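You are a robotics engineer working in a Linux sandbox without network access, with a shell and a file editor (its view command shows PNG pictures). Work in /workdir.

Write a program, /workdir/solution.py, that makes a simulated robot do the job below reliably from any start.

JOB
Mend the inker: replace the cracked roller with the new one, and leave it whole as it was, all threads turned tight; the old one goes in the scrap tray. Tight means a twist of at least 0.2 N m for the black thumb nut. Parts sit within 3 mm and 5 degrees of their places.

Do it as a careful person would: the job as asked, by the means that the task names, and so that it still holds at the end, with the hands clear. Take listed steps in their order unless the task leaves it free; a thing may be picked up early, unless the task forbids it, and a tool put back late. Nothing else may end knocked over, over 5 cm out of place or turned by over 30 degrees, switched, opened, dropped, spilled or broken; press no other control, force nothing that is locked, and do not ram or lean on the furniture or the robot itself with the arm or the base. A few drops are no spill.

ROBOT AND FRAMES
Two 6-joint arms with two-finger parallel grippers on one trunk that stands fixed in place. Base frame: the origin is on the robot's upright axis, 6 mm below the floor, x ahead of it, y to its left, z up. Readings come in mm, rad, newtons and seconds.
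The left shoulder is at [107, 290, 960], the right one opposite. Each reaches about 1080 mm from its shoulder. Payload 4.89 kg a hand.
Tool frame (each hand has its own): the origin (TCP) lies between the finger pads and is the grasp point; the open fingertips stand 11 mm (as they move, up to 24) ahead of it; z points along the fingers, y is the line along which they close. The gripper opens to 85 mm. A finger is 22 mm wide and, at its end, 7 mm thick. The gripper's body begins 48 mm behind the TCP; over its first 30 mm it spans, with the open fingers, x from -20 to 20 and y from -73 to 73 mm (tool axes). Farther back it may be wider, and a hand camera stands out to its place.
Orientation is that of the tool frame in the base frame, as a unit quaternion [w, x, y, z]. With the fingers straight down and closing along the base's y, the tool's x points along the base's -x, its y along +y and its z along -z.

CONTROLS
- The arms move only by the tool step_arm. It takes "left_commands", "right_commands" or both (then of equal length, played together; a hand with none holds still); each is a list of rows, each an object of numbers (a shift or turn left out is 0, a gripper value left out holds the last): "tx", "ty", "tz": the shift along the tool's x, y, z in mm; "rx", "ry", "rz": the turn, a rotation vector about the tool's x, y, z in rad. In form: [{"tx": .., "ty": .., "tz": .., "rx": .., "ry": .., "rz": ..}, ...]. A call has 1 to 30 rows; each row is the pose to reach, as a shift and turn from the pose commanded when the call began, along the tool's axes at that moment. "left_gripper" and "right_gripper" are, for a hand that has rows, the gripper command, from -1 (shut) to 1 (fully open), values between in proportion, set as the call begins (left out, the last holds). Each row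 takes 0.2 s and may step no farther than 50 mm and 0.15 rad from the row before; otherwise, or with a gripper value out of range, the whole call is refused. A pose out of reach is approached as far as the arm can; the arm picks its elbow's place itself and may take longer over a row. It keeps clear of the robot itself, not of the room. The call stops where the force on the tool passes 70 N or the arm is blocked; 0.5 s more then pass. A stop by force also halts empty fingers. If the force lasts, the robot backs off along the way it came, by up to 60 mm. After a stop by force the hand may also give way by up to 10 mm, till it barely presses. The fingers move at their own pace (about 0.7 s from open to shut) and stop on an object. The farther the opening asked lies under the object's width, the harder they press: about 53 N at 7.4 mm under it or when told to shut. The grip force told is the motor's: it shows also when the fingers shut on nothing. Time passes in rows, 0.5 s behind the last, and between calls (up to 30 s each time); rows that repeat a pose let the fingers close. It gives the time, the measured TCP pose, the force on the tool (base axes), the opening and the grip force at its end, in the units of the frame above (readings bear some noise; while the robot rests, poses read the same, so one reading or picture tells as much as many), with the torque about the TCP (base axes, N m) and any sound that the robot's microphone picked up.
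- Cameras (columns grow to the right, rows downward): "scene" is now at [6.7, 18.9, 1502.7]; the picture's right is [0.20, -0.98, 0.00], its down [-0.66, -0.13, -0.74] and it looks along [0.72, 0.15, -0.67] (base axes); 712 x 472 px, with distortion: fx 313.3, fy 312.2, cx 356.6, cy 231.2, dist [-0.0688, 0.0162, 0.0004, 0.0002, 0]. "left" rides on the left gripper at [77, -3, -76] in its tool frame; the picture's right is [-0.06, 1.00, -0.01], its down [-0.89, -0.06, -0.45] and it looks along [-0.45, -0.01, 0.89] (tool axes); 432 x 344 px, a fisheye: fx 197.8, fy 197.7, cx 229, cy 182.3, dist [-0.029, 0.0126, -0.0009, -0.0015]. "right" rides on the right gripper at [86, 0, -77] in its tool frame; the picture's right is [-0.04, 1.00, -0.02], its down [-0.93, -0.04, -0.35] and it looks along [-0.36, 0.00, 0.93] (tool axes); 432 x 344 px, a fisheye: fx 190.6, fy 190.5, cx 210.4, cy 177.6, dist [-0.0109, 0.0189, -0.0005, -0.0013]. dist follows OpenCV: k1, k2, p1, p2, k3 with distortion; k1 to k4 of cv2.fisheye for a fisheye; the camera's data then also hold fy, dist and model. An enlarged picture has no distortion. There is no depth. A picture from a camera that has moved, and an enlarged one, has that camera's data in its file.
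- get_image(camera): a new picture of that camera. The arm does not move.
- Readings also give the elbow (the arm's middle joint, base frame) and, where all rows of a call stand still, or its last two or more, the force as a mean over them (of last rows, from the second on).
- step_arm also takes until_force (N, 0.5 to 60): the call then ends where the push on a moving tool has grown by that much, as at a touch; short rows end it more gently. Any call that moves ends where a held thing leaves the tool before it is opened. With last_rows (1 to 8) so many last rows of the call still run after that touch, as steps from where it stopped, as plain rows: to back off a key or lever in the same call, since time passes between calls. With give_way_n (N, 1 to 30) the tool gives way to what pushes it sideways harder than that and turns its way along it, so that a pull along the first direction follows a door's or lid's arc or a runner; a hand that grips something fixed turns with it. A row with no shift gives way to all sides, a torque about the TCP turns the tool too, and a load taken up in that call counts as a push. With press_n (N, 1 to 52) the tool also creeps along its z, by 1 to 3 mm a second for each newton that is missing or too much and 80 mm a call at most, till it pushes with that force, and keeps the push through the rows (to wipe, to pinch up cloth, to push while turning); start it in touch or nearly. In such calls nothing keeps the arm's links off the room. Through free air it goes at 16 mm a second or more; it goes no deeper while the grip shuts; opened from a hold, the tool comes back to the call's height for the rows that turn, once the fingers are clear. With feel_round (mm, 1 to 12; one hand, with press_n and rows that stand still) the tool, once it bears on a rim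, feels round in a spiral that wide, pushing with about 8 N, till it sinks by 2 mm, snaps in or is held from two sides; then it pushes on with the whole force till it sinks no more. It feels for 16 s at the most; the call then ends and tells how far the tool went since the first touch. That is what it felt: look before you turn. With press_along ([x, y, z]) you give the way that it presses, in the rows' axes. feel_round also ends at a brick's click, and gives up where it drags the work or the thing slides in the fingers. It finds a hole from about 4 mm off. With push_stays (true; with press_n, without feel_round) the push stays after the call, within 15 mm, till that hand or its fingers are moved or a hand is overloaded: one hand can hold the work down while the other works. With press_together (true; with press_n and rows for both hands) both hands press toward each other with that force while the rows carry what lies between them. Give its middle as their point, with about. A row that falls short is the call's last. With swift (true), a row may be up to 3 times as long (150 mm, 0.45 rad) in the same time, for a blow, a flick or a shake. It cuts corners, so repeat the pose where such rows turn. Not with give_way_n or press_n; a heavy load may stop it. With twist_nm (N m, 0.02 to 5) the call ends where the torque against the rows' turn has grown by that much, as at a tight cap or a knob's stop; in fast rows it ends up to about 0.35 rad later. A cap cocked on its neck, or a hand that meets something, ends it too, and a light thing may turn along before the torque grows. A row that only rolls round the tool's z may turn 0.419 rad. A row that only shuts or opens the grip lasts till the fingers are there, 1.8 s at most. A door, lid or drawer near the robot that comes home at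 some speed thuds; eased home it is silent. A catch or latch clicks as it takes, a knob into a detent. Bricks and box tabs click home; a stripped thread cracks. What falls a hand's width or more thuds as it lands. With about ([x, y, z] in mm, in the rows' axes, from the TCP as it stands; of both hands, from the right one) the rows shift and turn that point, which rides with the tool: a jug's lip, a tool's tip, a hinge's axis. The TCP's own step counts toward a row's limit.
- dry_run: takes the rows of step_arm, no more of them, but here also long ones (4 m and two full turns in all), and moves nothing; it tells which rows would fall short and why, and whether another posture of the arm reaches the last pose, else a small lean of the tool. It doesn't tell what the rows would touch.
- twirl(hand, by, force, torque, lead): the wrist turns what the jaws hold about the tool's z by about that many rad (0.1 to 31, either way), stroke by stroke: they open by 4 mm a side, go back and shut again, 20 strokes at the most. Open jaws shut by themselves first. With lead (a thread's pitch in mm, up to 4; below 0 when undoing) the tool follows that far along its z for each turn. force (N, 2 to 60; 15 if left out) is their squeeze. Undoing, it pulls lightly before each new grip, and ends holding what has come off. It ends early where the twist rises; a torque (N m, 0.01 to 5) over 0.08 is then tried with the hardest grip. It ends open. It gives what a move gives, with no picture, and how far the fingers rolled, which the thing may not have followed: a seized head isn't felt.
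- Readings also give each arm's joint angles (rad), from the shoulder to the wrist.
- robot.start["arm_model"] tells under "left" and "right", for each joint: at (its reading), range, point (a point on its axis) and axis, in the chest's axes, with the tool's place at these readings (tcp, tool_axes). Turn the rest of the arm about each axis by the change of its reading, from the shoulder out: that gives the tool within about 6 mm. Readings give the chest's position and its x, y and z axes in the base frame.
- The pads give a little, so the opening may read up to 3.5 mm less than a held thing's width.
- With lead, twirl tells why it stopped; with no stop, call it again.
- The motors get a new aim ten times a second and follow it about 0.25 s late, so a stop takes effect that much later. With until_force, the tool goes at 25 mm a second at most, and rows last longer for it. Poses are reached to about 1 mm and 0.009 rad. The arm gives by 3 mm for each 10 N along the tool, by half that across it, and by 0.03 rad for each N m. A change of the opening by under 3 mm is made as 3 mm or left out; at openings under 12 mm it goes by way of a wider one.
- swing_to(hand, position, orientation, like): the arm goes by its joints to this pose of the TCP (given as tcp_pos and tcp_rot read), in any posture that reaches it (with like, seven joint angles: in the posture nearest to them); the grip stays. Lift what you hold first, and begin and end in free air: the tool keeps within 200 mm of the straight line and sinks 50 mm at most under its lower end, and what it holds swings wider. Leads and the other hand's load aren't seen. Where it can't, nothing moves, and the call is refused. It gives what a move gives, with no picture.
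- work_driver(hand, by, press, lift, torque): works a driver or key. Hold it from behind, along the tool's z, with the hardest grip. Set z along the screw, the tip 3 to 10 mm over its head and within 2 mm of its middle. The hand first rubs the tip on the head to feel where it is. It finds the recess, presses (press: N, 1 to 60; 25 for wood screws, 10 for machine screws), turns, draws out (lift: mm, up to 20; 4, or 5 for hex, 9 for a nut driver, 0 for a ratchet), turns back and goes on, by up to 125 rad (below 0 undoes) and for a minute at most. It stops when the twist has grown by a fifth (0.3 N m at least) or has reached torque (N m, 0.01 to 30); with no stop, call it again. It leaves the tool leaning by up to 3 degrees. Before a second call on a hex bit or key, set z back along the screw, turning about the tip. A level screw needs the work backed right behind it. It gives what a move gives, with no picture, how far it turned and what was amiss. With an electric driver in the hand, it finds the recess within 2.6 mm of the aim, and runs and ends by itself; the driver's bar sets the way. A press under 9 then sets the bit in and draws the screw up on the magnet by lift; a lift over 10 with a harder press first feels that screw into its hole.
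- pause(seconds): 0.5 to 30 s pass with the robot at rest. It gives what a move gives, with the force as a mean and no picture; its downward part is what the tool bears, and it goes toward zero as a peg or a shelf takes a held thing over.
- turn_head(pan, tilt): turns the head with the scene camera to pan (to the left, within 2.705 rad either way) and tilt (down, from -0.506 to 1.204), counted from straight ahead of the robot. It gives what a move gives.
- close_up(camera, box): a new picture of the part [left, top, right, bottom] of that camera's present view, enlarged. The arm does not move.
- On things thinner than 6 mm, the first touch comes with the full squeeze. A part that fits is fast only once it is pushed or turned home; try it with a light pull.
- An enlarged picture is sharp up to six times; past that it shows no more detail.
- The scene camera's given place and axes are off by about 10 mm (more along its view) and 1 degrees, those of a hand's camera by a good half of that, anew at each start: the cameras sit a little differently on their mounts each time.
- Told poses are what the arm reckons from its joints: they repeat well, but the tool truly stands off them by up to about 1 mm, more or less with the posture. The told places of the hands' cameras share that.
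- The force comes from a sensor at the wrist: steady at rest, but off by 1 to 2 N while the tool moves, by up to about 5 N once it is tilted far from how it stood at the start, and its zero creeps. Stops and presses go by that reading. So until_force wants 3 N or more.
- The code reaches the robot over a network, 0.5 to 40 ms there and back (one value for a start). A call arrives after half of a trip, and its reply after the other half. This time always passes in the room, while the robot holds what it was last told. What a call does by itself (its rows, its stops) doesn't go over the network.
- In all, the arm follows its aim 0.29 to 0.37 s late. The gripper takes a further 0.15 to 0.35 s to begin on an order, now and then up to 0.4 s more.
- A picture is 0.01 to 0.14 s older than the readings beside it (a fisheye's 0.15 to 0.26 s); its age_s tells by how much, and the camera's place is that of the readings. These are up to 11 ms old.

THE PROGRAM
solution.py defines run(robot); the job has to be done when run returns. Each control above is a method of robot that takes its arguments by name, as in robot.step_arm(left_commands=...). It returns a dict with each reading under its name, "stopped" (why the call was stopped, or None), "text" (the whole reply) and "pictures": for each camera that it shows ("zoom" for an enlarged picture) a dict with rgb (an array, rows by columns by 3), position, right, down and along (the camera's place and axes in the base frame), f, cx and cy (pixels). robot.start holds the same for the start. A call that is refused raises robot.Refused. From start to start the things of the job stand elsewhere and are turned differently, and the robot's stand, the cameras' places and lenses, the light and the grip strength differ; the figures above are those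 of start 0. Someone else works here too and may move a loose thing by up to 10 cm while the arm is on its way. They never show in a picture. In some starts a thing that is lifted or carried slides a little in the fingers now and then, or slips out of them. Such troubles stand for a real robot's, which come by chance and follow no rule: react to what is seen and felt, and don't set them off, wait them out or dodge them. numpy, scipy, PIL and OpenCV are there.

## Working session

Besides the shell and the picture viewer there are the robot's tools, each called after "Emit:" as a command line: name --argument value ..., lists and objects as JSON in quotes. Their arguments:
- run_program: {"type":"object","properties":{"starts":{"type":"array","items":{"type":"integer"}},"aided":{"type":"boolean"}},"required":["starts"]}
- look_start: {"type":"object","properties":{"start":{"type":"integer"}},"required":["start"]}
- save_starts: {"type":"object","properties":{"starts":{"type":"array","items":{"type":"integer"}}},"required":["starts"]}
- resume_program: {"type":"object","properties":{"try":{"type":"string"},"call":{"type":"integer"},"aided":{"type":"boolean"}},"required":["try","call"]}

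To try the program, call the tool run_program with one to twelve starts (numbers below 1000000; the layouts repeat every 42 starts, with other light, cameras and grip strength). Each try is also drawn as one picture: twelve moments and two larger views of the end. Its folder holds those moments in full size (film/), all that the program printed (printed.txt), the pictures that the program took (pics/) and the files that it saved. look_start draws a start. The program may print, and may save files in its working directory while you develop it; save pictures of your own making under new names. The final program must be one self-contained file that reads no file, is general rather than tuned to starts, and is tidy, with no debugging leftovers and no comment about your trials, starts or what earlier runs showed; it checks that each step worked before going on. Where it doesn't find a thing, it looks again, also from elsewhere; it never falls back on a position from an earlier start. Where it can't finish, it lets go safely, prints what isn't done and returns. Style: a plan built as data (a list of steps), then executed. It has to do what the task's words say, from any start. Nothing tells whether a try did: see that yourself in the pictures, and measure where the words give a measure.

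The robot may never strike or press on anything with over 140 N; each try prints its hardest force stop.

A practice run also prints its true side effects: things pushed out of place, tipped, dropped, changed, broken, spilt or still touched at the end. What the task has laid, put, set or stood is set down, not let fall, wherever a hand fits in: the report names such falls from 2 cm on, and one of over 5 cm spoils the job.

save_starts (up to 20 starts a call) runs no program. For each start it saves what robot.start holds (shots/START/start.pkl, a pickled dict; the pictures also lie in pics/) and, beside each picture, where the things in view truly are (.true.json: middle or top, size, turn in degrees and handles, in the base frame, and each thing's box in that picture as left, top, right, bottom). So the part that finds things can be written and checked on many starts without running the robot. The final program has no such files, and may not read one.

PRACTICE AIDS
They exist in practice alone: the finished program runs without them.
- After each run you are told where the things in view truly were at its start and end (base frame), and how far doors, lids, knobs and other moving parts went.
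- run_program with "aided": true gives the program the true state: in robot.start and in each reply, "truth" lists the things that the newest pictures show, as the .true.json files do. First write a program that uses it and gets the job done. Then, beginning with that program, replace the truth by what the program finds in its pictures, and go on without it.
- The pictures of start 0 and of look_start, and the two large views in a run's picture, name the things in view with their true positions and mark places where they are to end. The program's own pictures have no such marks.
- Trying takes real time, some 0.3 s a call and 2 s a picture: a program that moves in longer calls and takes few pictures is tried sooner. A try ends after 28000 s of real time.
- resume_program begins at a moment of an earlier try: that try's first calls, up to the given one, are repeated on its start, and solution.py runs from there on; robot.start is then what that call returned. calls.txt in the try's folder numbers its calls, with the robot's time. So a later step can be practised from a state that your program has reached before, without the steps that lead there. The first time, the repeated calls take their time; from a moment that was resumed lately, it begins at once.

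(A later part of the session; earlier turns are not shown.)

```bash
cd /workdir && wc -l src/*.py && cat src/60_bench.py
```

```text
   103 src/10_geometry.py
   153 src/20_shapes.py
   139 src/30_arm.py
   417 src/40_vision.py
   178 src/50_parts.py
   542 src/60_bench.py
   447 src/70_job.py
  1979 total


# ---------------------------------------------------------------- what is known of the bench

WORK_HEIGHT = 740.0  # only where the first search begins; the cameras measure the table
LOW = 150.0  # below this height over the table, a hand may meet a small thing that the cameras missed
LEVELS = np.array([0, 75, 95, 120, 150, 180, 235, 255, 275, 300, 340, 380])  # heights at which a hand may cross the table
HAND_MOUNT = (5, 5, 5, 0.008, 0.008, 0.008, 0)
HEAD_MOUNT = (10, 10, 15, 0.02, 0.02, 0.02, 0)


class Bench:
    """The robot, its cameras and where everything stands."""

    def __init__(self, robot):
        self.robot = robot
        self.arms = {name: Arm(robot, name, self.note_bump) for name in HANDS}
        self.mounts = {name: Placed(None, np.eye(4)) for name in (*HANDS, "scene")}
        self.first = {name: View(robot.start["pictures"][name], mount) for name, mount in self.mounts.items()}
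        self.wide = {name: View(robot.start["pictures"][name], mount) for name, mount in self.mounts.items()}
        self.lenses = {name: inverse(arm.pose) @ self.wide[name].told for name, arm in self.arms.items()}
        self.frame = self.hood = self.rack = self.tray = self.table = None
        self.parts, self.seats = {}, {}
        self.lookouts, self.first_places, self.blocked = [], [], []

    # Pictures

    def look(self, camera, points=None):
        """A camera's whole picture, or an enlarged one of these points."""
        wide = self.wide[camera]
        if camera in HANDS:
            self.arms[camera].rest()
            wide.told = self.arms[camera].pose @ self.lenses[camera]
        if points is None:
            view = View(self.robot.get_image(camera=camera)["pictures"][camera], wide.mount)
            wide.told = view.told
        else:
            pixels = wide.project(points)
            low = pixels.min(axis=0).clip(0, wide.size - 40)
            high = pixels.max(axis=0).clip(low + 40, wide.size)
            view = View(self.robot.close_up(camera=camera, box=[int(v) for v in (*low, *high)])["pictures"]["zoom"], wide.mount)
        debug_look(self, camera, view)  #DBG
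        return view

    def fingers(self, arm):
        return [Placed(pads_body(arm.opening), arm.pose), Placed(knuckles_body(arm.opening), arm.pose)]

    def things(self, without=None):
        """All things of the job but this part."""
        parts = [part for name, part in self.parts.items() if not without or name != without.name]
        return [thing for thing in (self.frame, self.rack, self.tray) if thing] + parts

    def home(self, arm):
        return shift(520, 600 * arm.side, 1230) @ DOWN

    def face(self, point):
        self.robot.turn_head(pan=float(np.arctan2(point[1], point[0])), tilt=0.75)
        self.robot.pause(seconds=0.5)
        return self.look("scene")

    # The first survey

    def survey(self):
        """Find the inker, the rack, the tray and the other things, and calibrate the cameras on the way."""
        for arm in self.arms.values():
            arm.travel(self.home(arm), opening=85)
        inker, overview, closer = self.spot()
        views, sights = [self.first[name] for name in HANDS], []
        self.lookouts.append(("scene", None, overview))
        for name, arm in self.arms.items():
            views.append(self.look(name))
            sights += self.calibrate(arm)
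            self.measure(arm, inker, sights)
            self.look_round(arm, inker)
        self.register(closer, inker)
        self.furnish(inker)
        rack_view = self.find_rack(overview, (closer, [inker], []))
        self.first_places = [Placed(part.body, part.pose, part.scale) for part in self.parts.values()]
        self.table = Table(self.frame.pose)
        self.find_tray([overview, *[view for _, _, view in self.lookouts[1::2]]])
        self.table.carve([view for _, _, view in self.lookouts] + views, self.things(), self.rack, self.tray)
        self.check_rack(rack_view)
        debug_survey(self, overview)  #DBG

    def spot(self):
        """The inker as the head sees it, with the pictures that show it."""
        for pan in (0.0, 0.3, -0.3):
            likeness, pose = spot_inker(self.face([np.cos(pan), np.sin(pan)]), WORK_HEIGHT)
            overview = self.face(pose[:3, 3])
            inker = Placed(self.whole_inker(), pose)
            closer = self.look("scene", apply(pose, block(both(70), both(190), (-20, 220))))
            results = []
            for scale in (0.91, 0.97, 1.03, 1.09):
                inker.scale = scale
                poses = search(closer, inker, [pose @ turn(z=a) for a in (-0.06, 0, 0.06)], grid((40, 24, 0), 4), 4, keep=1)
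                score = best_fit(closer, inker, poses, (10, 10, 0, 0.01, 0.01, 0.05, 0.03), widths=(8, 4, 2, 1.5))
                results.append((score, levelled(inker.pose), inker.scale))
            score, inker.pose, inker.scale = max(results, key=lambda r: r[0])
            debug("spot", likeness, [r[0] for r in results], inker.pose[:3, 3], inker.scale)  #DBG
            if likeness > 0.5 and score > 0.5:
                return inker, overview, closer
        raise Trouble("the inker is not to be seen")

    @staticmethod
    def assembly(frame):
        """The parts where they sit in the whole inker."""
        scale, foot, parts = frame.scale, STACK_FOOT, []
        for name, radius in (("cracked roller", 22.0), ("copper roller", 17.85), ("cream roller", 14.1)):
            parts.append(Roller(name, radius, frame.at(z=foot + radius), scale))
            foot += 2 * radius
        parts.append(Bridge("bridge", frame.at(z=FRAME_TOP + BRIDGE_HALF), scale))
        return parts + [Nut(f"{side} nut", frame.at(y=SIDE[side] * STUD_Y, z=BRIDGE_TOP + NUT_HALF), scale) for side in HANDS]

    def whole_inker(self):
        frame = Placed(frame_body(), np.eye(4))
        return Body(*frame.body.solids, *[apply(part.pose, part.body.solids[0]) for part in self.assembly(frame)])

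    def calibrate(self, arm):
        """Find where the hand's camera really sits, by the fingers that it sees."""
        mount, sights = self.mounts[arm.name], []
        for opening in (30, 85):
            arm.grip(opening)
            view = self.look(arm.name, apply(arm.pose, block(both(22), both(opening / 2 + 20), (-30, 35))))
            pads, knuckles = self.fingers(arm)
            sights.append((view, [pads], [knuckles]))
        results = []
        for pose in search(view, pads, [pads.pose], grid((18, 18, 18), 1.5), 1.5, [knuckles], keep=3):
            mount.pose = shift(*view.told[:3, :3].T @ (pads.pose - pose)[:3, 3])
            fit(sights, {mount: HAND_MOUNT})
            results.append((sum(support(v, things[0], others) for v, things, others in sights), mount.pose))
        mount.pose = max(results, key=lambda r: r[0])[1]
        debug("fingers", arm.name, [r[0] for r in results], motion(mount.pose) * [1, 1, 1, 57, 57, 57])  #DBG
        return sights

    def measure(self, arm, inker, sights):
        """Fit the inker and the hand's camera to views from two sides."""
        for number, bearing in enumerate((0.15, 0.9)):
            arm.travel(arm.within_reach(inker.at(z=100) @ turn(z=-arm.side * bearing) @ turn(y=-0.62) @ DOWN @ shift(-80, 0, -250)))
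            view = self.look(arm.name, apply(inker.matrix, block(both(65), both(135), (0, 200))))
            if number == 0:
                across = grid((70, 50, 0), 4) @ arm.pose[:3, :3].T
                poses = search(view, inker, [shift(*d * arm.pose[:3, 2]) @ inker.pose for d in range(-40, 41, 16)], across, 4, keep=3)
                best_fit(view, inker, poses, (10, 10, 10, 0, 0, 0.03, 0), self.fingers(arm), (8, 4, 2))
            sights.append((view, [inker], self.fingers(arm)))
        fit(sights, {inker: (10, 10, 10, 0, 0, 0.03, 0.03), **{self.mounts[name]: HAND_MOUNT for name in HANDS}}, (8, 5, 3, 2, 1.2))
        scores = [support(view, inker, others) for view, _, others in sights[-2:]]
        debug("measure", arm.name, scores, inker.pose[:3, 3], np.degrees(heading(inker.pose)), inker.scale, motion(self.mounts[arm.name].pose) * [1, 1, 1, 57, 57, 57])  #DBG
        if min(scores) < 0.4:
            raise Trouble("the hand's camera does not confirm the inker")

    def look_round(self, arm, inker):
        """Take pictures of the table before and behind the inker, to compare later ones with."""
        before = arm.within_reach(inker.pose @ shift(-150, 230 * arm.side, 400) @ DOWN)
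        turned = [arm.within_reach(inker.pose @ shift(15, 40 * arm.side, 275) @ turn(z=a) @ DOWN) for a in np.arange(-3, 3.1, 0.2)]
        behind = max((tool for tool in turned if abs(arm.posture(tool)[1]) < ROLL_LIMIT - 0.1), key=lambda tool: tool[0, 0])
        for tool in (before, behind):
            arm.travel(tool)
            self.lookouts.append((arm.name, tool, self.look(arm.name)))
        arm.travel(before, self.home(arm))

    def register(self, view, inker):
        """Correct the head's camera so that it sees the inker where the hands do."""
        seen = search(view, inker, [inker.pose], grid((90, 60, 0), 3), 3, keep=1)[0]
        view.mount.pose = view.mount.pose @ shift(*view.pose[:3, :3].T @ (inker.pose - seen)[:3, 3])
        fit([(view, [inker], [])], {view.mount: (20, 20, 30, 0.02, 0.02, 0.02, 0)}, (10, 6, 3, 1.5))

    def furnish(self, inker):
        self.frame = Placed(frame_body(), inker.pose, inker.scale)
        self.hood = Placed(Body(block(both(35), both(112), (0, 200))), inker.pose, inker.scale)  # passing hands keep out of it
        self.parts = {part.name: part for part in self.assembly(self.frame)}
        self.seats = {name: inverse(self.frame.pose) @ part.pose for name, part in self.parts.items()}
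        self.seats["new roller"] = self.seats["cracked roller"]
        for part in self.parts.values():
            part.spot, = self.spots(part, "inker")

    def find_rack(self, overview, inker_sight):
        """The rack is searched for round the blue roller that it carries; gives a close view of it."""
        scale = self.frame.scale
        red, green, blue = np.moveaxis(overview.tone, 2, 0)
        blueness = blue - 0.7 * red - 0.3 * green
        spots = apply(self.frame.at(z=RACK_SEAT_Z), grid((250, 600, 0), 6))

        def mean_at(points):
            return sample(blueness, overview.project(spots[:, None] + scale * points @ self.frame.pose[:3, :3].T)).mean(axis=1)

        along = np.linspace(-55, 55, 9)
        contrast = mean_at(block((-14, 0, 14), along, (0,))) - np.maximum(*[mean_at(block((x,), along, (0,))) for x in both(50)])
        roller = Roller("new roller", 22.0, placed(self.frame.pose, spots[contrast.argmax()]), scale)
        view = self.look("scene", apply(roller.pose, block((-250, 170), both(170), (-35, 10))))
        rack = Placed(rack_body(), at_height(roller.pose, self.frame.pose[2, 3]), scale)
        poses = search(view, rack, [rack.pose @ turn(z=a) for a in np.arange(-0.2, 0.21, 0.04)], grid((160, 120, 0), 4), 4)
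        score = best_fit(view, rack, poses, (5, 5, 0, 0, 0, 0.03, 0), [roller])
        fit([inker_sight, (view, [rack], [roller])], {view.mount: HEAD_MOUNT, rack: (5, 5, 0, 0, 0, 0.02, 0)}, (3, 1.5))
        poses = search(view, roller, [placed(rack.pose, roller.pose[:3, 3])], grid((20, 20, 0), 2), 2, [rack], keep=2)
        found = best_fit(view, roller, poses, roller.loose, [rack])
        debug("rack", contrast.max(), score, found, rack.pose[:3, 3], np.degrees(heading(rack.pose)), roller.pose[:3, 3], motion(view.mount.pose) * [1, 1, 1, 57, 57, 57])  #DBG
        if min(score, found) < 0.35:
            raise Trouble("the rack with the new roller is not to be seen")
        self.rack, self.parts[roller.name] = rack, roller
        roller.spot = min(self.rack_spots(roller), key=lambda spot: gap(spot.pose, roller.pose))
        return view

    def check_rack(self, view):
        """The grain of the rack's floor runs across it; edges that don't belong to a thing that stands there."""
        rack = self.rack
        floor = block(np.arange(-150, 151), np.arange(-60, 61), (8,)).reshape(301, 121, 3)
        pixels = view.project(apply(rack.matrix, floor))
        walls = Placed(Body(*rack.body.solids[1:], *[post(10, (8, 14)) + [x, 0, 0] for x in both(146)]), rack.pose, rack.scale)
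        hidden = sample(covered(view, [walls, *self.parts.values()], 6).astype(np.float32), pixels) > 0
        slope = cv2.Sobel(cv2.GaussianBlur(sample(view.tone, pixels), (0, 0), 1.5), -1, 1, 0, scale=1 / 8)
        edges = floor[(np.abs(slope).max(axis=2) > 0.04) & ~ndimage.binary_dilation(hidden, iterations=3)]
        debug("rack edges", len(edges))  #DBG
        if len(edges) > 80:
            foot = edges[edges[:, 0] < edges[:, 0].min() + 50].mean(axis=0)
            self.table.mark(apply(rack.matrix, foot.clip(max=RACK_SEATS[-1])), 28, 115)

    def find_tray(self, views):
        pose, width, length = red_rectangle(self.table, views, [self.frame, self.rack, *self.parts.values()])
        if pose is None:
            raise Trouble("the scrap tray is not to be seen")
        self.tray = Tray(pose, width, length)

    # Looking at the parts

    def nearby(self, part):
        return [thing for thing in self.things(part) if thing.distance(part.extent(part.pose)).min() < 120]

    def confirm(self, arm, part):
        """Look at a part that lies before the hand and correct its pose; tells whether it is there."""
        view = self.look(arm.name, part.extent(part.pose, 16))
        others, believed = self.fingers(arm) + self.nearby(part), part.pose
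        poses = [believed, *search(view, part, [believed], grid((12, 12, 0), 1), 1, others, keep=2)]
        score = best_fit(view, part, poses, part.loose, others, judge=certainty)
        debug("  confirm", part.name, round(score, 2), motion(inverse(believed) @ part.pose) * [1, 1, 1, 57, 57, 57], part.pose[:3, 3], debug_truth(part.name, part.pose[:3, 3]))  #DBG
        debug_view(view, [part], others, f"{part.name} {score:.2f}")  #DBG
        there = score > 0.7 * part.sure
        if not there:
            part.pose = believed
        return there

    def confirm_tray(self, arm):
        """Whether the hand's camera sees red all over the place where the tray is taken to be."""
        view = self.look(arm.name)
        floor = Placed(Body(self.tray.body.solids[0]), self.tray.pose)
        shown = covered(view, [floor]) & ~covered(view, [*self.fingers(arm), *self.parts.values()], 4)
        share = np.sum(red_pixels(view, 0.16)[shown]) / max(shown.sum(), 1)
        debug("  tray red", round(share, 2), shown.sum(), self.tray.pose[:3, 3], debug_truth("tray"))  #DBG
        debug_view(view, [self.tray], self.fingers(arm), f"tray {share:.2f}")  #DBG
        return share > 0.8

    def sight(self, arm, part, hold, spot):
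        """How the part lies in the hand, and where the same picture shows its spot."""
< truncated lines 262-326 >
...amera, [(p[:2].round(), a) for p, a in patches[:6]], debug_truth(part.name, last))  #DBG
            yield from (middle + 4 * UP for middle, area in patches[:3] if area > 0.04 * size)
        yield from [np.r_[last[:2], table + 4], *seats]

    def viewpoints(self, part, point):
        """Ways to look at this point, the best first: the cost, the hand, its pose and the line of sight."""
        options, things = [], self.things(part) + [Placed(self.hood.body, self.hood.pose, 1.08 * self.hood.scale)]
        for arm, bearing, lean, distance in product(self.arms.values(), (0, -0.7, 0.7, -1.4, 1.4), (0, 0.3, 0.6), (130, 200, 280)):
            tool = placed(self.frame.pose, point) @ turn(z=bearing) @ turn(y=-lean) @ DOWN @ shift(-50, 0, -distance)
            line = (tool @ self.lenses[arm.name])[:3, 3] - point
            ray = point + np.linspace(0.2, 0.9, 15)[:, None] * line
            hidden = np.minimum(self.frame.distance(ray), self.table.distance(ray)[0]).min() < 8
            options.append((self.crowding(arm, tool, 85, things) + distance / 100 + lean + 4 * hidden, arm, tool, unit(line)))
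        return sorted((option for option in options if option[0] < 12), key=lambda option: option[0])

    def examine(self, part, ground):
        """Look for the part round the origin of ground, from two sides; gives the best pose with its certainty."""
        guesses = [(part.rests(ground, lie, part.yaws), grid((60, 60, 0), 3)) for lie in part.lies]
        for seat in self.seats_for(part):
            if np.hypot(*(seat.pose - ground)[:2, 3]) < 45:
                heights = block((0,), (0,), np.arange(0, seat.depth + 5, 2))
                guesses.append(([seat.pose @ turn(x=a) for a in np.arange(-0.3, 0.31, 0.05)], heights))
        middles = np.array([guesses[i][0][0][:3, 3] for i in (0, -1)])
        options, span = self.viewpoints(part, middles.mean(axis=0)), 45 + 0.8 * part.hull_points().max()
        first, arm, line = self.look_from(options, part, np.vstack([m + block(both(span), both(span), both(20)) for m in middles]))
        view, _, others = first
        poses = [pose for poses, offsets in guesses for pose in search(view, part, poses, offsets, 3, others, keep=3)]
        score = best_fit(view, part, poses, part.astray, others, (8, 4, 2, 1.2), certainty)
        debug("  examine", ground[:3, 3], round(score, 2), part.pose[:3, 3], np.degrees(rotvec(part.pose)))  #DBG
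        debug_view(view, [part], others, f"examine {score:.2f}")  #DBG
        if score < 0.5 * part.sure:
            return score, part.pose
        options.sort(key=lambda option: option[0] + (option[1] is not arm) + 25 * max(option[3] @ line, 0.75))
        return self.weigh(part, [first, self.look_from(options, part, part.extent(part.pose, 25))[0]], ground)

    def look_from(self, viewpoints, part, points):
        """A sight of the part from the first of these viewpoints that a hand gets to, with that hand and the line of sight."""
        for _, arm, tool, line in viewpoints[:20]:
            with suppress(Trouble):
                self.go(arm, tool, 85, limit=20)
                return (self.look(arm.name, points), [part], self.fingers(arm) + self.things(part)), arm, line
        raise Trouble("no camera gets there")

    def weigh(self, part, sights, ground):
        """The certainty and the pose that suits both sights best, and neither floats nor sinks into anything."""
        def judged(pose, resting):
            part.settle(pose)
            spreads = (*part.loose[:2], 3, *part.loose[3:]) if resting else part.astray
            fit(sights, {part: spreads}, (6, 3, 1.5) if resting else (16, 10, 6, 3, 1.5))
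            score = np.mean([certainty(view, part, others) for view, _, others in sights])
            proof = max(sum(np.sum(evidence(view, part, others)[2] - 0.2) for view, _, others in sights), 0.0)
            misfit = max(self.overlap(part), resting * abs((part.pose - pose)[2, 3]))
            debug("   weigh", round(part.lie, 2), round(score, 2), round(proof), round(misfit, 1), part.pose[:3, 3], part.pose[:3, 2])  #DBG
            return proof * np.exp(-(misfit / 5) ** 2) * (1.0 if resting else 0.8), score * np.exp(-(misfit / 6) ** 4), part.pose

        results = [judged(part.pose, False)]
        below = np.linspace(part.pose[:3, 3], at_height(part.pose, self.frame.pose[2, 3])[:3, 3], 400)
        solid = np.min([thing.distance(below) for thing in self.things(part)], axis=0) < 0
        ground = placed(ground, below[solid.argmax() if solid.any() else -1])
        poses = [seat.pose for seat in self.seats_for(part) if gap(seat.pose, part.pose)[0] < 15]
        for (view, _, others), lie in product(sights, part.lies):
            poses += search(view, part, part.rests(ground, lie, part.yaws), grid((12, 12, 0), 1.5), 2.0, others, keep=1)
        _, score, part.pose = max(results + [judged(pose, True) for pose in poses], key=lambda r: r[0])
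        debug_view(view, [part], others, f"second {score:.2f}")  #DBG
        return score, part.pose

    def overlap(self, part):
        """How deep the part, at its pose, would reach into the table or into other things."""
        points = apply(part.matrix, np.vstack([part.body.corners, *[solid.mean(axis=0) for solid in part.body.solids]]))
        depths = [-thing.distance(points).min() for thing in (self.frame, self.rack)] + [self.frame.pose[2, 3] - points[:, 2].min()]
        return max(depths + [-other.distance(part.pose[None, :3, 3])[0] for name, other in self.parts.items() if name != part.name])

    # Places for the parts

    def spots(self, part, place):
        """Where the part can go in this place, the best first."""
        if place == "inker":
            seat = self.seats[part.name]
            return [Spot(self.frame.pose @ seat, self.frame, part.scale * part.free_at - seat[2, 3])]
        if place == "tray":
            return [Spot(self.tray.at(z=TRAY_FLOOR + part.foot), self.tray, TRAY_RIM - TRAY_FLOOR)]
        if not isinstance(part, Roller):
            return [part.spot] if isinstance(part, Bridge) and part.lie else self.free_spots(part)
        return self.rack_spots(part) + [spot._replace(cost=spot.cost + 3) for spot in self.free_spots(part)]

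    def seats_for(self, part):
        return self.spots(part, "inker") + (self.rack_spots(part) if isinstance(part, Roller) else [])

    def lies_in(self, part, place):
        """Whether the part, as last seen, is where it has to end in this place."""
        if place == "tray":
            return self.tray.is_under(part.pose) and (part.pose - self.tray.pose)[2, 3] < TRAY_FLOOR + part.foot + 8
        if place == "aside":
            return part.spot.holder is self.rack and close(part.pose, part.spot.pose, 9, 0.12)
        distance, angle = gap(part.pose, self.frame.pose @ self.seats[part.name])
        return distance < 3 and (part.tight if isinstance(part, Nut) else angle < 0.06)

    def rack_spots(self, part):
        seats = [self.rack.at(x, 0, RACK_SEAT_Z) for x in RACK_SEATS]
        return [Spot(seat, self.rack, part.scale * (RACK_TOP + BEARING - RACK_SEAT_Z), 0.1 * rank) for rank, seat in enumerate(seats)
                if all(other.distance(seat[None, :3, 3]) > 25 for name, other in self.parts.items() if name != part.name)]

    def free_spots(self, part):
        """Bare places on the table, near the inker's front and apart from the edge and from other things."""
        offsets = grid((220, 480, 0), 15)
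        middles = apply(self.frame.pose, offsets)
        footprint = part.hull_points()[::2] * [1, 1, 0] @ self.frame.pose[:3, :3].T
        points = (middles[:, None] + footprint + 8 * UP).reshape(-1, 3)
        room = np.min([self.table.room(points), *[thing.distance(points) for thing in self.things(part)]], axis=0)
        room = room.reshape(len(middles), -1).min(axis=1)
        handy = (part.handy[0], np.copysign(part.handy[1], self.seats[part.name][1, 3]), 0)
        costs = np.linalg.norm(offsets - handy, axis=1) / 200 + (40 - room).clip(0) / 12
        spots = []
        for _ in range(14):
            best = np.argmin(np.where(room > 15, costs, IMPOSSIBLE))
            if room[best] > 15:
                spots += [Spot(pose, None, 0.0, costs[best]) for pose in part.set_downs(placed(self.frame.pose, middles[best]))]
            room[np.linalg.norm(offsets - offsets[best], axis=1) < 70] = 0
        # Where the fingers reach below the part, they come to rest before it does.
        return spots + [Spot(raised(spot.pose, 6), None, 0.0, spot.cost + 8) for spot in spots]

    # Room to move

    def crowding(self, arm, tool, opening, things, load=None, roll_limit=ROLL_LIMIT):
        """What speaks against this tool pose: about 1 for each limit that is just kept."""
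        spare, roll, links = arm.posture(tool)
        if spare < 3 or abs(roll) > roll_limit:
            return IMPOSSIBLE
        tips, rest = hand_points(opening)
        points = apply(tool, np.vstack([tips, rest] if load is None else [tips, rest, tips, load]))
        near = [thing.barrier(tool).distance(points) for thing in things if np.hypot(*(thing.pose - tool)[:2, 3]) < 300]
        room = np.min([points[:, 2] - self.frame.pose[2, 3], *near], axis=0)
        bones = np.linspace(links[:, :3], links[:, 3:6], 8).reshape(-1, 3)
        girth = np.tile(links[:, 6], 8)
        arm_room = (np.minimum(self.frame.distance(bones), bones[:, 2] - self.frame.pose[2, 3]) - girth).min()
        shortfalls = [(12 - spare) / 8, (1.0 - room[:len(tips)].min()) / 0.5, (4 - room[len(tips):].min()) / 2, (20 - arm_room) / 6]
        clear = np.array([self.table.distance(points).min(axis=1), (self.table.distance(bones) - girth).min(axis=1)])
        hindrance = 4 * np.logaddexp(0, (8 - clear) / 6) + 0.3 * np.logaddexp(0, (50 - clear) / 20)
        failures = sum(close(tool, *place) for place in self.blocked)
        return float(np.exp(np.minimum(shortfalls, 8)).sum() + np.sum(hindrance * [0.7, 0.3]) + 3 * failures)

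    def go(self, arm, goal, opening=None, part=None, hold=None, limit=500):
        """Take the hand, with what it holds, to a pose in free air. The fingers open wider only there."""
        narrower = opening if opening is not None and opening < arm.opening + 4 else None
        cost, stops = self.route(arm, goal, arm.opening if narrower is None else narrower, part, hold)
        if cost > limit:
            self.blocked.append((goal, 25, 0.3))
            raise Trouble(f"the {arm.name} hand finds no way")
        self.park(*[other for other in self.arms.values() if other is not arm])
        last_leg = arm.way([arm.aim, *stops][-2], goal, 10)
        gentle = [pose[2, 3] < self.frame.pose[2, 3] + LOW and gap(pose, goal)[0] < LOW for pose in last_leg]
        if sum(gentle) > 2:
            swift = stops[:-1] + last_leg[:gentle.index(True)][-1:]
            if swift:
                arm.travel(*swift, opening=narrower)
            arm.travel(goal, opening=narrower, until_force=8)
        else:
            arm.travel(*stops, opening=narrower)
        if opening and narrower is None:
            arm.grip(opening)

    def note_bump(self, arm):
        """Keep later moves off what this arm has met: a thing under the hand, or one that is taller than it seemed."""
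        point = arm.pose[:3, 3]
        self.blocked.append((arm.pose, 40, 0.15))
        if "blocked" in arm.stopped:
            self.table.mark(point, 350, 300 * (self.table.heights[0] > 100))
        elif self.hood.distance(point[None])[0] > 60:
            self.table.mark(point, 25, min(point[2] - self.frame.pose[2, 3] - 15, LOW))

    def park(self, *arms):
        for arm in arms:
            if gap(arm.pose, self.home(arm))[0] > 20:
                arm.travel(*self.route(arm, self.home(arm), arm.opening)[1])

    def route(self, arm, goal, opening, part=None, hold=None):
        """The best way to a pose: how crowded it is once the hand has risen, and its stops."""
        if close(arm.aim, goal, 25, 0.3):
            return 0.0, [goal]
        load, things, legs = apply(hold, part.hull_points()) if part else np.zeros((0, 3)), self.things(part), {}

        def crowding(start, end, upright=False):
            key = start.tobytes(), end.tobytes(), upright
            if key not in legs:
                hindrances, sag = (things, 0) if upright else ([*things, self.hood], 6)
                legs[key] = max(self.crowding(arm, raised(pose, -sag), opening, hindrances, load, ROLL_LIMIT + 0.1)
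                                for pose in arm.way(start, end, 20))
            return legs[key]

        best = np.inf, None, None
        for cost, stops in sorted(self.ways(arm, goal, part), key=lambda way: way[0]):
            across = 0.0
            for leg in zip(stops, stops[1:]):
                if cost + across < best[0]:
                    across = max(across, crowding(*leg))
            if cost + across < best[0]:
                rising, sinking = crowding(arm.aim, stops[0], True), crowding(goal, stops[-1], True)
                best = min(best, (cost + across + max(rising, sinking), max(across, sinking), stops), key=lambda way: way[0])
        stops = [arm.aim, *best[2], goal]
        debug("  route", round(best[0], 1), round(best[1], 1), [(inverse(self.frame.pose) @ p)[:3, 3].round().astype(int).tolist() for p in stops])  #DBG
        return best[1], [stop for last, stop in zip(stops, stops[1:]) if stop is not last]

    def ways(self, arm, goal, part):
        """Ways up, across and down, each with a cost for its height.

        A part that slips from high up can bounce off the table, most of all off the inker's sloping cheeks.
        So it is carried low, and changes its height next to the inker, at one of its exits.
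        """
        ground = self.frame.pose[2, 3]

        def column(pose):
            return [arm.within_reach(at_height(pose, level)) if pose[2, 3] < level else pose for level in ground + LEVELS]

        starts, goals = column(arm.aim), column(goal)
        ways = [(2.0, stops) for stops in zip(starts, goals)]
        ends = [pose for pose in (arm.aim, goal) if self.hood.distance(at_height(pose, ground + 70)[None, :3, 3]) < 0]
        if part and len(ends) == 1:
            side = np.copysign(1, (inverse(self.frame.pose) @ ends[0])[1, 3])
            for x, y, cost in part.exits:
                exits = column(at_height(shift(*self.frame.pose[:3, :2] @ (x, side * y)) @ ends[0], ground + 70))
                ways += [(cost, (*a, *b)) for a, b in product(zip(starts, exits), zip(exits, goals))]
        for cost, stops in ways:
            points = np.array([stop[:3, 3] for stop in (arm.aim, *stops, goal)])
            lengths, heights = np.linalg.norm(np.diff(points[:, :2], axis=0), axis=1), points[:, 2] - ground
            risk = lengths @ np.maximum(heights[:-1], heights[1:]) ** 2 / 3e6 if part else 0.0
            yield cost + risk + np.abs(np.diff(heights)).sum() / 400, stops
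```

```bash
cd /workdir && cat src/70_job.py
```

```text
# ---------------------------------------------------------------- choosing hand and grasp

# How a part goes from where it is to a spot: the tool's pose is the part's pose @ spin @ grasp.
Choice = namedtuple("Choice", "cost spot spin")


def sweep(bench, arm, nut, grasp, pose):
    """The longest stroke round a nut on its stud: its cost, its first spin and its angle, anticlockwise."""
    tools = [pose @ spin @ grasp for spin in nut.spins]
    things, count = bench.things(nut), len(tools)
    costs = np.array([bench.crowding(arm, tool, nut.gape, things) + IMPOSSIBLE * (arm.posture(raised(tool, 20))[0] < 2) for tool in tools])
    runs = [(costs.take(range(first, first + steps + 1), mode="wrap").max() + 0.7 * count / steps, first, steps)
            for first in range(count) for steps in range(6, count)]
    cost, first, steps = min(runs)
    return cost + 2 * (grasp[2, 2] > -0.999), nut.spins[first], 2 * np.pi * steps / count


def choose_spin(bench, arm, part, grasp, spots, limit=IMPOSSIBLE, roll=0.0):
    """The best of these spots for the part in this grasp, and how the hand is turned round the part there."""
    best, things = Choice(limit, None, None), bench.things(part)
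    for spot in spots:
        if spot.cost >= best.cost or arm.posture(placed(DOWN, spot.pose[:3, 3]))[0] < -250:
            continue
        if isinstance(part, Nut) and spot.holder is bench.frame:
            cost, spin, angle = sweep(bench, arm, part, grasp, spot.pose)
            return Choice(cost, spot, spin @ turn(z=angle / 2)) if cost < limit else best
        options = []
        for spin in part.spins:
            tool = spot.pose @ spin @ grasp
            options.append((spot.cost + 5 * (1 + tool[2, 2]) + 0.08 * abs(arm.posture(tool)[1] - roll), spin))
        for cost, spin in sorted(options, key=lambda option: option[0]):
            if cost >= best.cost:
                break
            (over, near, tool), worst = part.approach(spot.pose @ spin @ grasp), 0.0
            for pose, opening in ((tool, part.gape), (tool, 2 * part.half), (near, part.gape),
                                  (raised(tool, spot.depth + 8), 2 * part.half), (None, part.gape)):
                if cost + worst < best.cost:
                    worst = max(worst, bench.crowding(arm, arm.within_reach(over) if pose is None else pose, opening, things))
            if cost + worst < best.cost:
                best = Choice(cost + worst, spot, spin)
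    return best


def choose_grasp(bench, part, spots):
    """The hand, the grasp and the spin for taking the part so that it can go to one of these spots."""
    best, source = (IMPOSSIBLE, None, None, None), [part.spot._replace(pose=part.pose, cost=0.0)]
    for awkwardness, grasp in sorted(part.grasps(), key=lambda pair: pair[0]):
        for arm in bench.arms.values():
            cost = awkwardness + (arm.side * bench.seats[part.name][1, 3] < -1)
            start = choose_spin(bench, arm, part, grasp, source, best[0] - cost) if cost < best[0] else None
            if start and start.spot:
                end = choose_spin(bench, arm, part, grasp, spots, best[0] - cost - start.cost)
                if end.spot:
                    best = cost + start.cost + end.cost, arm, grasp, start.spin
    debug("  choice", round(best[0], 2), best[1] and (best[1].name, motion(best[2] @ DOWN), np.degrees(rotvec(best[3]))))  #DBG
    return best


def choose_way(bench, part, place):
    """The grasp for taking the part to its place, or first aside if it is overturned or hard to reach."""
    ways = []
    for part.cramped in (False, True) if part.stray else (False,):
        choice = choose_grasp(bench, part, bench.spots(part, "aside" if part.lie or part.cramped else place))
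        ways.append((choice[0] + (10 if part.lie else 4) * part.cramped, part.cramped, choice))
    _, part.cramped, choice = min(ways)
    return choice


def choose_drag(bench, part):
    """How shut fingertips, set on a wedged part, can draw it into the open: the cost, the hand and its two poses."""
    things, outside = bench.things(part), apply(part.pose, part.hull_points())
    lifted = np.c_[outside[:, :2], np.maximum(outside[:, 2], outside[:, 2].min() + 5)]

    def freedom(way):
        passage = np.vstack([lifted + share * way for share in np.linspace(0.2, 1, 6)])
        free = min(bench.table.distance(passage)[0].min(), *[thing.distance(passage).min() for thing in things], 3)
        apart = min(bench.table.distance(lifted + way)[0].min(), bench.frame.distance(lifted + way).min(), 70)
        return 20 * free + apart + 2 * min(bench.table.room(part.pose[None, :3, 3] + way)[0], 40) - 0.2 * np.linalg.norm(way)

    way = max((np.r_[xy, 0] for length in (35, 60, 100) for xy in circle(length, 24)), key=freedom)
    column = part.pose[:3, 3] + np.arange(40, 0, -0.5)[:, None] * UP
    top, options = column[np.argmax(part.distance(column) < 1)], []
    for arm, bearing, lean, roll in product(bench.arms.values(), np.arange(-3, 3.1, 0.5), (0, 0.3, 0.55, 0.8), (0, *both(1.57), 3.14)):
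        tool = placed(bench.frame.pose, top) @ turn(z=bearing) @ turn(y=-lean) @ DOWN @ turn(z=roll)
        tips = apply(tool, hand_points(0)[0])
        tool = shift(*top - tips[tips[:, 2] < tips[:, 2].min() + 0.5].mean(axis=0)) @ tool
        poses = [tool, tool @ shift(z=-40), shift(*way) @ tool]
        options.append((lean + sum(bench.crowding(arm, pose, 0, things) for pose in poses), arm, tool, poses[2]))
    best = min(options, key=lambda option: option[0])  #DBG
    debug("  drag", best[0], best[1].name, way, top, best[2][:3, 2])  #DBG
    return min(options, key=lambda option: option[0])


def choose_meeting(bench, giver, taker, bridge, hold):
    """Where two hands, slanting in from either side, pass the bridge: the cost, its pose and the taker's grasp."""
    best, spots, things = (IMPOSSIBLE, None, None), bench.free_spots(bridge), bench.things(bridge)
    given = inverse(hold)
    for cost, grasp in bridge.grasps(list(product((0, 30, -30, 45), (*both(28), *both(45))))):
        a, b = given[:3, 2], grasp[:3, 2]
        apart = abs((given @ shift(z=24) - grasp @ shift(z=24))[1, 3])
        if a @ b < -0.6 or apart < 48:
            continue
        cost = cost / 4 + 4 * max(0.0, -a @ b) + choose_spin(bench, taker, bridge, grasp, spots).cost
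        for spot, height, yaw in product(spots[:4], (170, 270, 380), (0.0, 0.35, -0.35)):
            if cost + height / 200 < best[0]:
                upright, _ = Rotation.align_vectors([-UP, [0, -giver.side, 0]], [unit(a + b), unit(a - b)])
                pose = placed(turn(z=yaw) @ turn(*upright.as_rotvec()), spot.pose[:3, 3] + height * UP)
                crowding = bench.crowding(giver, pose @ given, bridge.gape, things, apply(hold, bridge.hull_points()))
                crowding += bench.crowding(giver, pose @ given @ shift(z=-80), bridge.gape, things)
                crowding += sum(bench.crowding(taker, pose @ grasp @ shift(z=z), bridge.gape, things) for z in (0, -80))
                total = cost + height / 200 + abs(yaw) + abs(pose[1, 3]) / 200 + crowding
                best = min(best, (total, pose, grasp), key=lambda option: option[0])
    debug("  meeting", best[0], best[1] is not None and (motion(best[1]), motion(best[2] @ DOWN)))  #DBG
    return best


# ---------------------------------------------------------------- the work

ATTEMPTS, TOO_CROWDED, LONGEST_THREAD = 8, 60.0, 70.0
FIRM_TWIST, LEAST_TWIST = 0.36, 0.26  # N m: what is aimed at, and what will do where the pads slip


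class Fitter:
    """Moves the parts. While a hand carries one, hold is the part's pose in that hand."""

    def __init__(self, bench):
        self.bench, self.arm, self.grasp, self.hold = bench, None, None, None

    def bring(self, name, place):
        """Move a part to a place. After a mishap, see how things stand and go on from there."""
        part, failed_puts = self.bench.parts[name], 0
        for attempt in range(ATTEMPTS):
            try:
                if attempt:
                    self.recover(part)
                    if self.hold is None and self.bench.lies_in(part, place):
                        return
                if self.hold is not None and (part.lie or part.cramped or failed_puts >= 2):
                    self.regrip(part)
                while self.hold is None:
                    failed_puts = 0
                    self.take(part, place)
                    if part.lie or part.cramped:
                        self.regrip(part)
                failed_puts += 1
                self.put(part, place)
                return
            except Trouble as trouble:
                print(f"Mishap: {trouble}.")
                debug("MISHAP", _CALLS[0], trouble)  #DBG
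                debug_save(f"m{_CALLS[0]}", debug_state(self.bench))  #DBG
        raise Trouble(f"the {name} could not be moved")

    def recover(self, part):
        """Unless the hand still carries the part, draw the hand back and find the part again."""
        arm = self.arm
        if arm:
            arm.rest()
            if self.hold is not None and part.fills(arm):
                return
            if self.hold is not None:
                below = at_height(arm.pose, self.bench.frame.pose[2, 3])
                part.pose, self.hold = placed(part.spot.pose, below[:3, 3]), None
            self.arm = None
            arm.grip(part.gape)
            back = arm.aim @ shift(z=-20)
            arm.travel(arm.within_reach(back), arm.within_reach(raised(back, 30)), pace=15)
        self.bench.find(part)

    def regrip(self, part):
        """Set the part aside, to take it anew. One that was turned is looked at from two sides."""
        lie = part.lie
        self.put(part, "aside")
        if lie and not part.lie:
            self.bench.find(part)
            if part.lie:
                raise Trouble(f"the {part.name} is still overturned")

    def threaded(self, part, spot):
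        return isinstance(part, Nut) and spot.holder is self.bench.frame

    def take(self, part, place):
        bench = self.bench
        cost, arm, grasp, spin = choose_way(bench, part, place)
        if part.stray and cost > TOO_CROWDED / 2 and self.drag(part, min(cost / 2, TOO_CROWDED)):
            raise Trouble(f"the {part.name} had to be drawn clear")
        if cost > TOO_CROWDED:
            raise Trouble(f"no hand has room to move the {part.name}")
        self.arm, self.grasp = arm, grasp
        bench.go(arm, arm.within_reach(part.approach(part.pose @ spin @ grasp)[0]), part.gape)
        if not bench.confirm(arm, part):
            raise Trouble(f"the {part.name} is not where it was")
        sag = 0.7 * (arm.pose - arm.aim)[:3, 3]
        _, near, tool = part.approach(shift(*-sag) @ part.pose @ spin @ grasp)
        if arm.feel(6, (near, 10), (between(near, tool, 0.8), 5), (tool, 2.5)):
            bench.blocked.append((tool, 25, 0.7) if part.stray else (tool, 6, 0.1))
            raise Trouble(f"the fingers met something on their way to the {part.name}")
        if self.threaded(part, part.spot):
            self.unscrew(part)
        else:
            arm.grip(0)
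        if not part.fills(arm):
            raise Trouble(f"the fingers missed the {part.name}")
        start = between(arm.aim, shift(*-sag) @ arm.pose, 0.7)
        free = raised(start, part.spot.depth + 6) if part.spot.holder else part.approach(start)[1]
        if arm.feel(25, (raised(start, 2), 2), (free, 10), (arm.within_reach(raised(free, 12)), 10)):
            arm.feel(40, (start, 5))
            raise Trouble(f"the {part.name} did not come up")
        self.hold = inverse(grasp)

    def drag(self, part, limit):
        """Slide a part that can't be gripped where it lies; tells whether a hand had room for that."""
        cost, arm, start, end = choose_drag(self.bench, part)
        if cost < limit:
            self.arm = arm
            self.bench.go(arm, start @ shift(z=-40), 0)
            if arm.feel(5, (raised(start, 4), 8), (raised(start, -5), 1.2)) and gap(arm.pose, start)[0] < 6:
                arm.rise(-2.0)
                arm.feel(25, (at_height(end, arm.aim[2, 3]), 4))
            arm.travel(arm.within_reach(raised(arm.aim @ shift(z=-20), 15)), pace=15)
            self.arm = None
        return cost < limit

    def hand_over(self, bridge):
        """The other hand takes the overturned bridge by its upper face."""
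        bench, giver = self.bench, self.arm
        taker, = (arm for arm in bench.arms.values() if arm is not giver)
        righted = copy(bridge)
        righted.settle(bench.frame.pose)
        cost, pose, grasp = choose_meeting(bench, giver, taker, righted, self.hold)
        if cost > TOO_CROWDED:
            raise Trouble("the hands have no room to right the bridge")
        bench.go(giver, pose @ inverse(self.hold), None, bridge, self.hold)
        self.hold, _ = bench.sight(giver, bridge, self.hold, Spot(pose, None, 0.0))
        tool = giver.pose @ self.hold @ grasp
        taker.travel(*bench.route(taker, tool @ shift(z=-80), righted.gape)[1], opening=righted.gape)
        if not taker.feel(6, (tool, 10)):
            taker.grip(0)
        if righted.fills(taker):
            self.arm, self.hold = taker, inverse(grasp)
        leaver, gape = (giver, bridge.gape) if self.arm is taker else (taker, righted.gape)
        if self.arm is taker:
            bridge.settle(righted.pose)
        leaver.grip(gape)
        leaver.travel(leaver.aim @ shift(z=-80), pace=15)
        if bridge.lie:
            raise Trouble("the other hand missed the bridge")

    def put(self, part, place):
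        if isinstance(part, Bridge) and part.lie:
            self.hand_over(part)
        arm, bench = self.arm, self.bench
        spot, goal, tool = self.present(part, place)
        slack = spot.depth - 3 if self.threaded(part, spot) else 2.5 if spot.holder in (bench.frame, bench.rack) else 6
        if self.lower(part, tool, spot, slack) > slack:
            bench.blocked.append((tool, 6, 0.1))
            arm.feel(25, (at_height(arm.aim, tool[2, 3] + spot.depth + 12), 10))
            raise Trouble(f"the {part.name} does not go down")
        hold, self.hold = self.hold, None
        part.spot = spot
        part.settle(goal)
        if self.threaded(part, spot):
            self.screw_down(part, hold)
        over, near, _ = part.approach(arm.aim)
        arm.grip(part.gape)
        arm.travel(near, arm.within_reach(over), pace=15)
        self.arm, part.stray, part.cramped = None, False, False
        if not bench.confirm(arm, part) or spot.holder and not bench.lies_in(part, place):
            raise Trouble(f"the {part.name} did not stay in its place")

    def present(self, part, place):
        """Carry the part over a spot in this place. Gives the spot, and the part's and the tool's pose there."""
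        arm, bench = self.arm, self.bench
        for _ in range(4):
            roll = arm.posture(arm.aim)[1]
            cost, spot, spin = choose_spin(bench, arm, part, inverse(self.hold), bench.spots(part, place), roll=roll)
            if cost > TOO_CROWDED:
                break
            hover = raised(spot.pose @ spin @ inverse(self.hold), spot.depth + (28 if self.threaded(part, spot) else 20))
            bench.go(arm, arm.within_reach(hover), None, part, self.hold)
            before = self.hold
            self.hold, goal = bench.sight(arm, part, before, spot)
            if spot.holder is bench.tray and not bench.confirm_tray(arm):
                bench.go(arm, arm.within_reach(raised(hover, 220)), None, part, self.hold)
                bench.find_tray([bench.look(arm.name), bench.look("scene")])
            elif close(before, self.hold, 5, 0.06):
                return spot, goal, goal @ spin @ inverse(self.hold)
        raise Trouble(f"the hand finds no room for the {part.name}")

    def lower(self, part, tool, spot, slack):
        """Go straight down toward this pose, letting the seat guide the part; tells how far above it the hand ends."""
        arm, seat = self.arm, tool[2, 3]
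        arm.travel(raised(tool, spot.depth + 7), pace=10)
        if spot.holder is self.bench.frame:
            self.line_up(part, tool)
        for force in (6, 9, 13, 18) if spot.holder in (self.bench.frame, self.bench.rack) else (5,):
            stages = [(spot.depth - 5, 1.5)] if spot.holder is self.bench.frame else []
            legs = [(at_height(arm.aim, seat + z), pace) for z, pace in [*stages, (4, 10), (-7, 1.2)] if seat + z < arm.aim[2, 3]]
            touched = arm.feel(force, *legs)
            debug("  lowered", touched, (arm.pose - tool)[:3, 3])  #DBG
            if not touched or arm.pose[2, 3] - seat < slack:
                break
        if not part.fills(arm):
            raise Trouble(f"the {part.name} left the hand")
        return arm.pose[2, 3] - seat

    def line_up(self, part, tool):
        """Sink a little at a time, till the readings put the part's ends right over their places."""
        arm, ends = self.arm, apply(self.hold, part.hull_points())
        for _ in range(3):
            debug("  line up", np.abs(apply(arm.pose, ends) - apply(tool, ends))[:, :2].max())  #DBG
            if np.abs(apply(arm.pose, ends) - apply(tool, ends))[:, :2].max() < 0.5:
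                break
            correction = inverse(arm.pose) @ at_height(tool, arm.pose[2, 3])
            arm.travel(raised(arm.aim @ nudge(0.6 * motion(correction)), -1.4))

    # The thumb nuts

    def angle_to(self, hold, pose):
        """How far the hand has to turn round a nut, within the wrist's range, to give it this pose's heading."""
        arm = self.arm
        angle = rotvec(inverse(arm.aim @ hold) @ pose)[2]
        roll = arm.posture(arm.aim)[1] - arm.posture(pose @ inverse(hold))[1]
        return angle + 2 * np.pi * np.round((roll - angle) / (2 * np.pi))

    def is_held_down(self):
        """Try the nut with a light pull."""
        arm = self.arm
        height = arm.pose[2, 3]
        arm.rise(3.0, rows=3)
        debug("  pull", arm.pose[2, 3] - height, arm.force)  #DBG
        return arm.pose[2, 3] - height < 1.2

    def unscrew(self, nut):
        arm, hold, turned = self.arm, inverse(self.grasp), 0.0
        _, spin, stroke = sweep(self.bench, arm, nut, self.grasp, nut.pose)
        while turned < LONGEST_THREAD:
            arm.grip(0)
            if not nut.fills(arm):
                return
            angle, nut.tight = self.angle_to(hold, nut.pose @ spin @ turn(z=stroke)), False
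            arm.screw(hold, angle, PITCH * angle / (2 * np.pi))
            if not self.is_held_down():
                nut.spot = nut.spot._replace(depth=nut.spot.depth - (arm.pose @ hold - nut.pose)[2, 3])
                return
            turned += angle
            nut.thread = max(nut.thread, turned)
            arm.rise(-3.0)
            arm.screw(hold, -stroke, opening=nut.gape - 6)
        raise Trouble(f"the {nut.name} does not come off")

    def screw_down(self, nut, carried):
        """Start the thread, spin the nut down as far as it is known to run free, and tighten it."""
        arm, hold, light = self.arm, inverse(self.grasp), self.arm.opening - 2.4

        def spin_on(hold, angle):
            arm.rise(-1.0)
            arm.screw(hold, -angle, -PITCH * angle / (2 * np.pi))
            return angle

        def reach_back(opening):
            angle = self.angle_to(hold, nut.pose @ spin @ turn(z=stroke))
            arm.screw(hold, angle, (nut.pose - arm.aim @ hold)[2, 3] + 2, opening=nut.gape - 6)
            zero = arm.twist(hold)
            arm.grip(opening)
            if abs(arm.opening - light - 2.4) > 2.6:
                raise Trouble(f"the {nut.name} is not on its stud")
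            return zero

        turned = spin_on(carried, -self.angle_to(carried, nut.pose @ sweep(self.bench, arm, nut, inverse(carried), nut.pose)[1]))
        arm.grip(nut.gape - 6)
        arm.travel(placed(levelled(arm.aim @ carried), nut.pose[:3, 3] + 2 * UP) @ self.grasp)
        _, spin, stroke = sweep(self.bench, arm, nut, self.grasp, nut.pose)
        while turned < nut.thread - 2.5:
            reach_back(light)
            turned += spin_on(hold, min(stroke, nut.thread - 1.2 - turned))
        while turned < LONGEST_THREAD and not nut.tight:
            nut.tight = self.tighten(hold, stroke, reach_back(0))
            turned += stroke
        if not nut.tight:
            raise Trouble(f"the {nut.name} does not get tight")

    def tighten(self, hold, stroke, zero):
        """Turn on step by step, feeling the twist after each; tells whether the nut got tight."""
        twists = [0.0]
        while stroke > 0.03:
            step = min(stroke, np.clip((FIRM_TWIST - max(twists)) / 2, 0.04, 0.17))
            self.arm.screw(hold, -step, -PITCH * step / (2 * np.pi), pace=0.09)
            stroke -= step
            twists.append(self.arm.twist(hold) - zero)
            if twists[-1] > FIRM_TWIST or sum(twist > LEAST_TWIST for twist in twists) >= 4:
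                debug("  twist", len(twists), np.array(twists[-10:]))  #DBG
                return True
        return False

    def withdraw(self, name):
        """Set down what a hand may still carry, and take the hands clear."""
        part = self.bench.parts.get(name)
        for _ in range(2):
            with suppress(Trouble):
                if self.hold is not None:
                    self.put(part, "aside")
        with suppress(Trouble):
            if self.hold is not None:
                self.arm.feel(5, (at_height(self.arm.aim, self.bench.frame.pose[2, 3]), 10))
        with suppress(Trouble):
            if self.arm:
                self.arm.grip(part.gape)
                self.arm.travel(self.arm.within_reach(self.arm.aim @ shift(z=-40)), pace=15)
        with suppress(Trouble):
            if self.bench.table:
                self.bench.park(*self.bench.arms.values())


# Each step takes a part to a place: aside (rack or table), the scrap tray or its seat in the inker.
PLAN = [
    ("left nut", "aside"),
    ("right nut", "aside"),
    ("bridge", "aside"),
    ("cream roller", "aside"),
    ("copper roller", "aside"),
    ("cracked roller", "tray"),
    ("new roller", "inker"),
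    ("copper roller", "inker"),
    ("cream roller", "inker"),
    ("bridge", "inker"),
    ("left nut", "inker"),
    ("right nut", "inker"),
]


def run(robot):
    robot = Spy(robot)  #DBG
    bench = Bench(robot)
    fitter, steps = Fitter(bench), list(PLAN)
    try:
        bench.survey()
        while steps:
            debug_step(bench, *steps[0])  #DBG
            fitter.bring(*steps[0])
            steps.pop(0)
        print("The inker is mended.")
    except Trouble as trouble:
        print(f"Stopped: {trouble}. Not done:", "; ".join(f"{name} to {place}" for name, place in steps))
    fitter.withdraw(steps[0][0] if steps else None)
```

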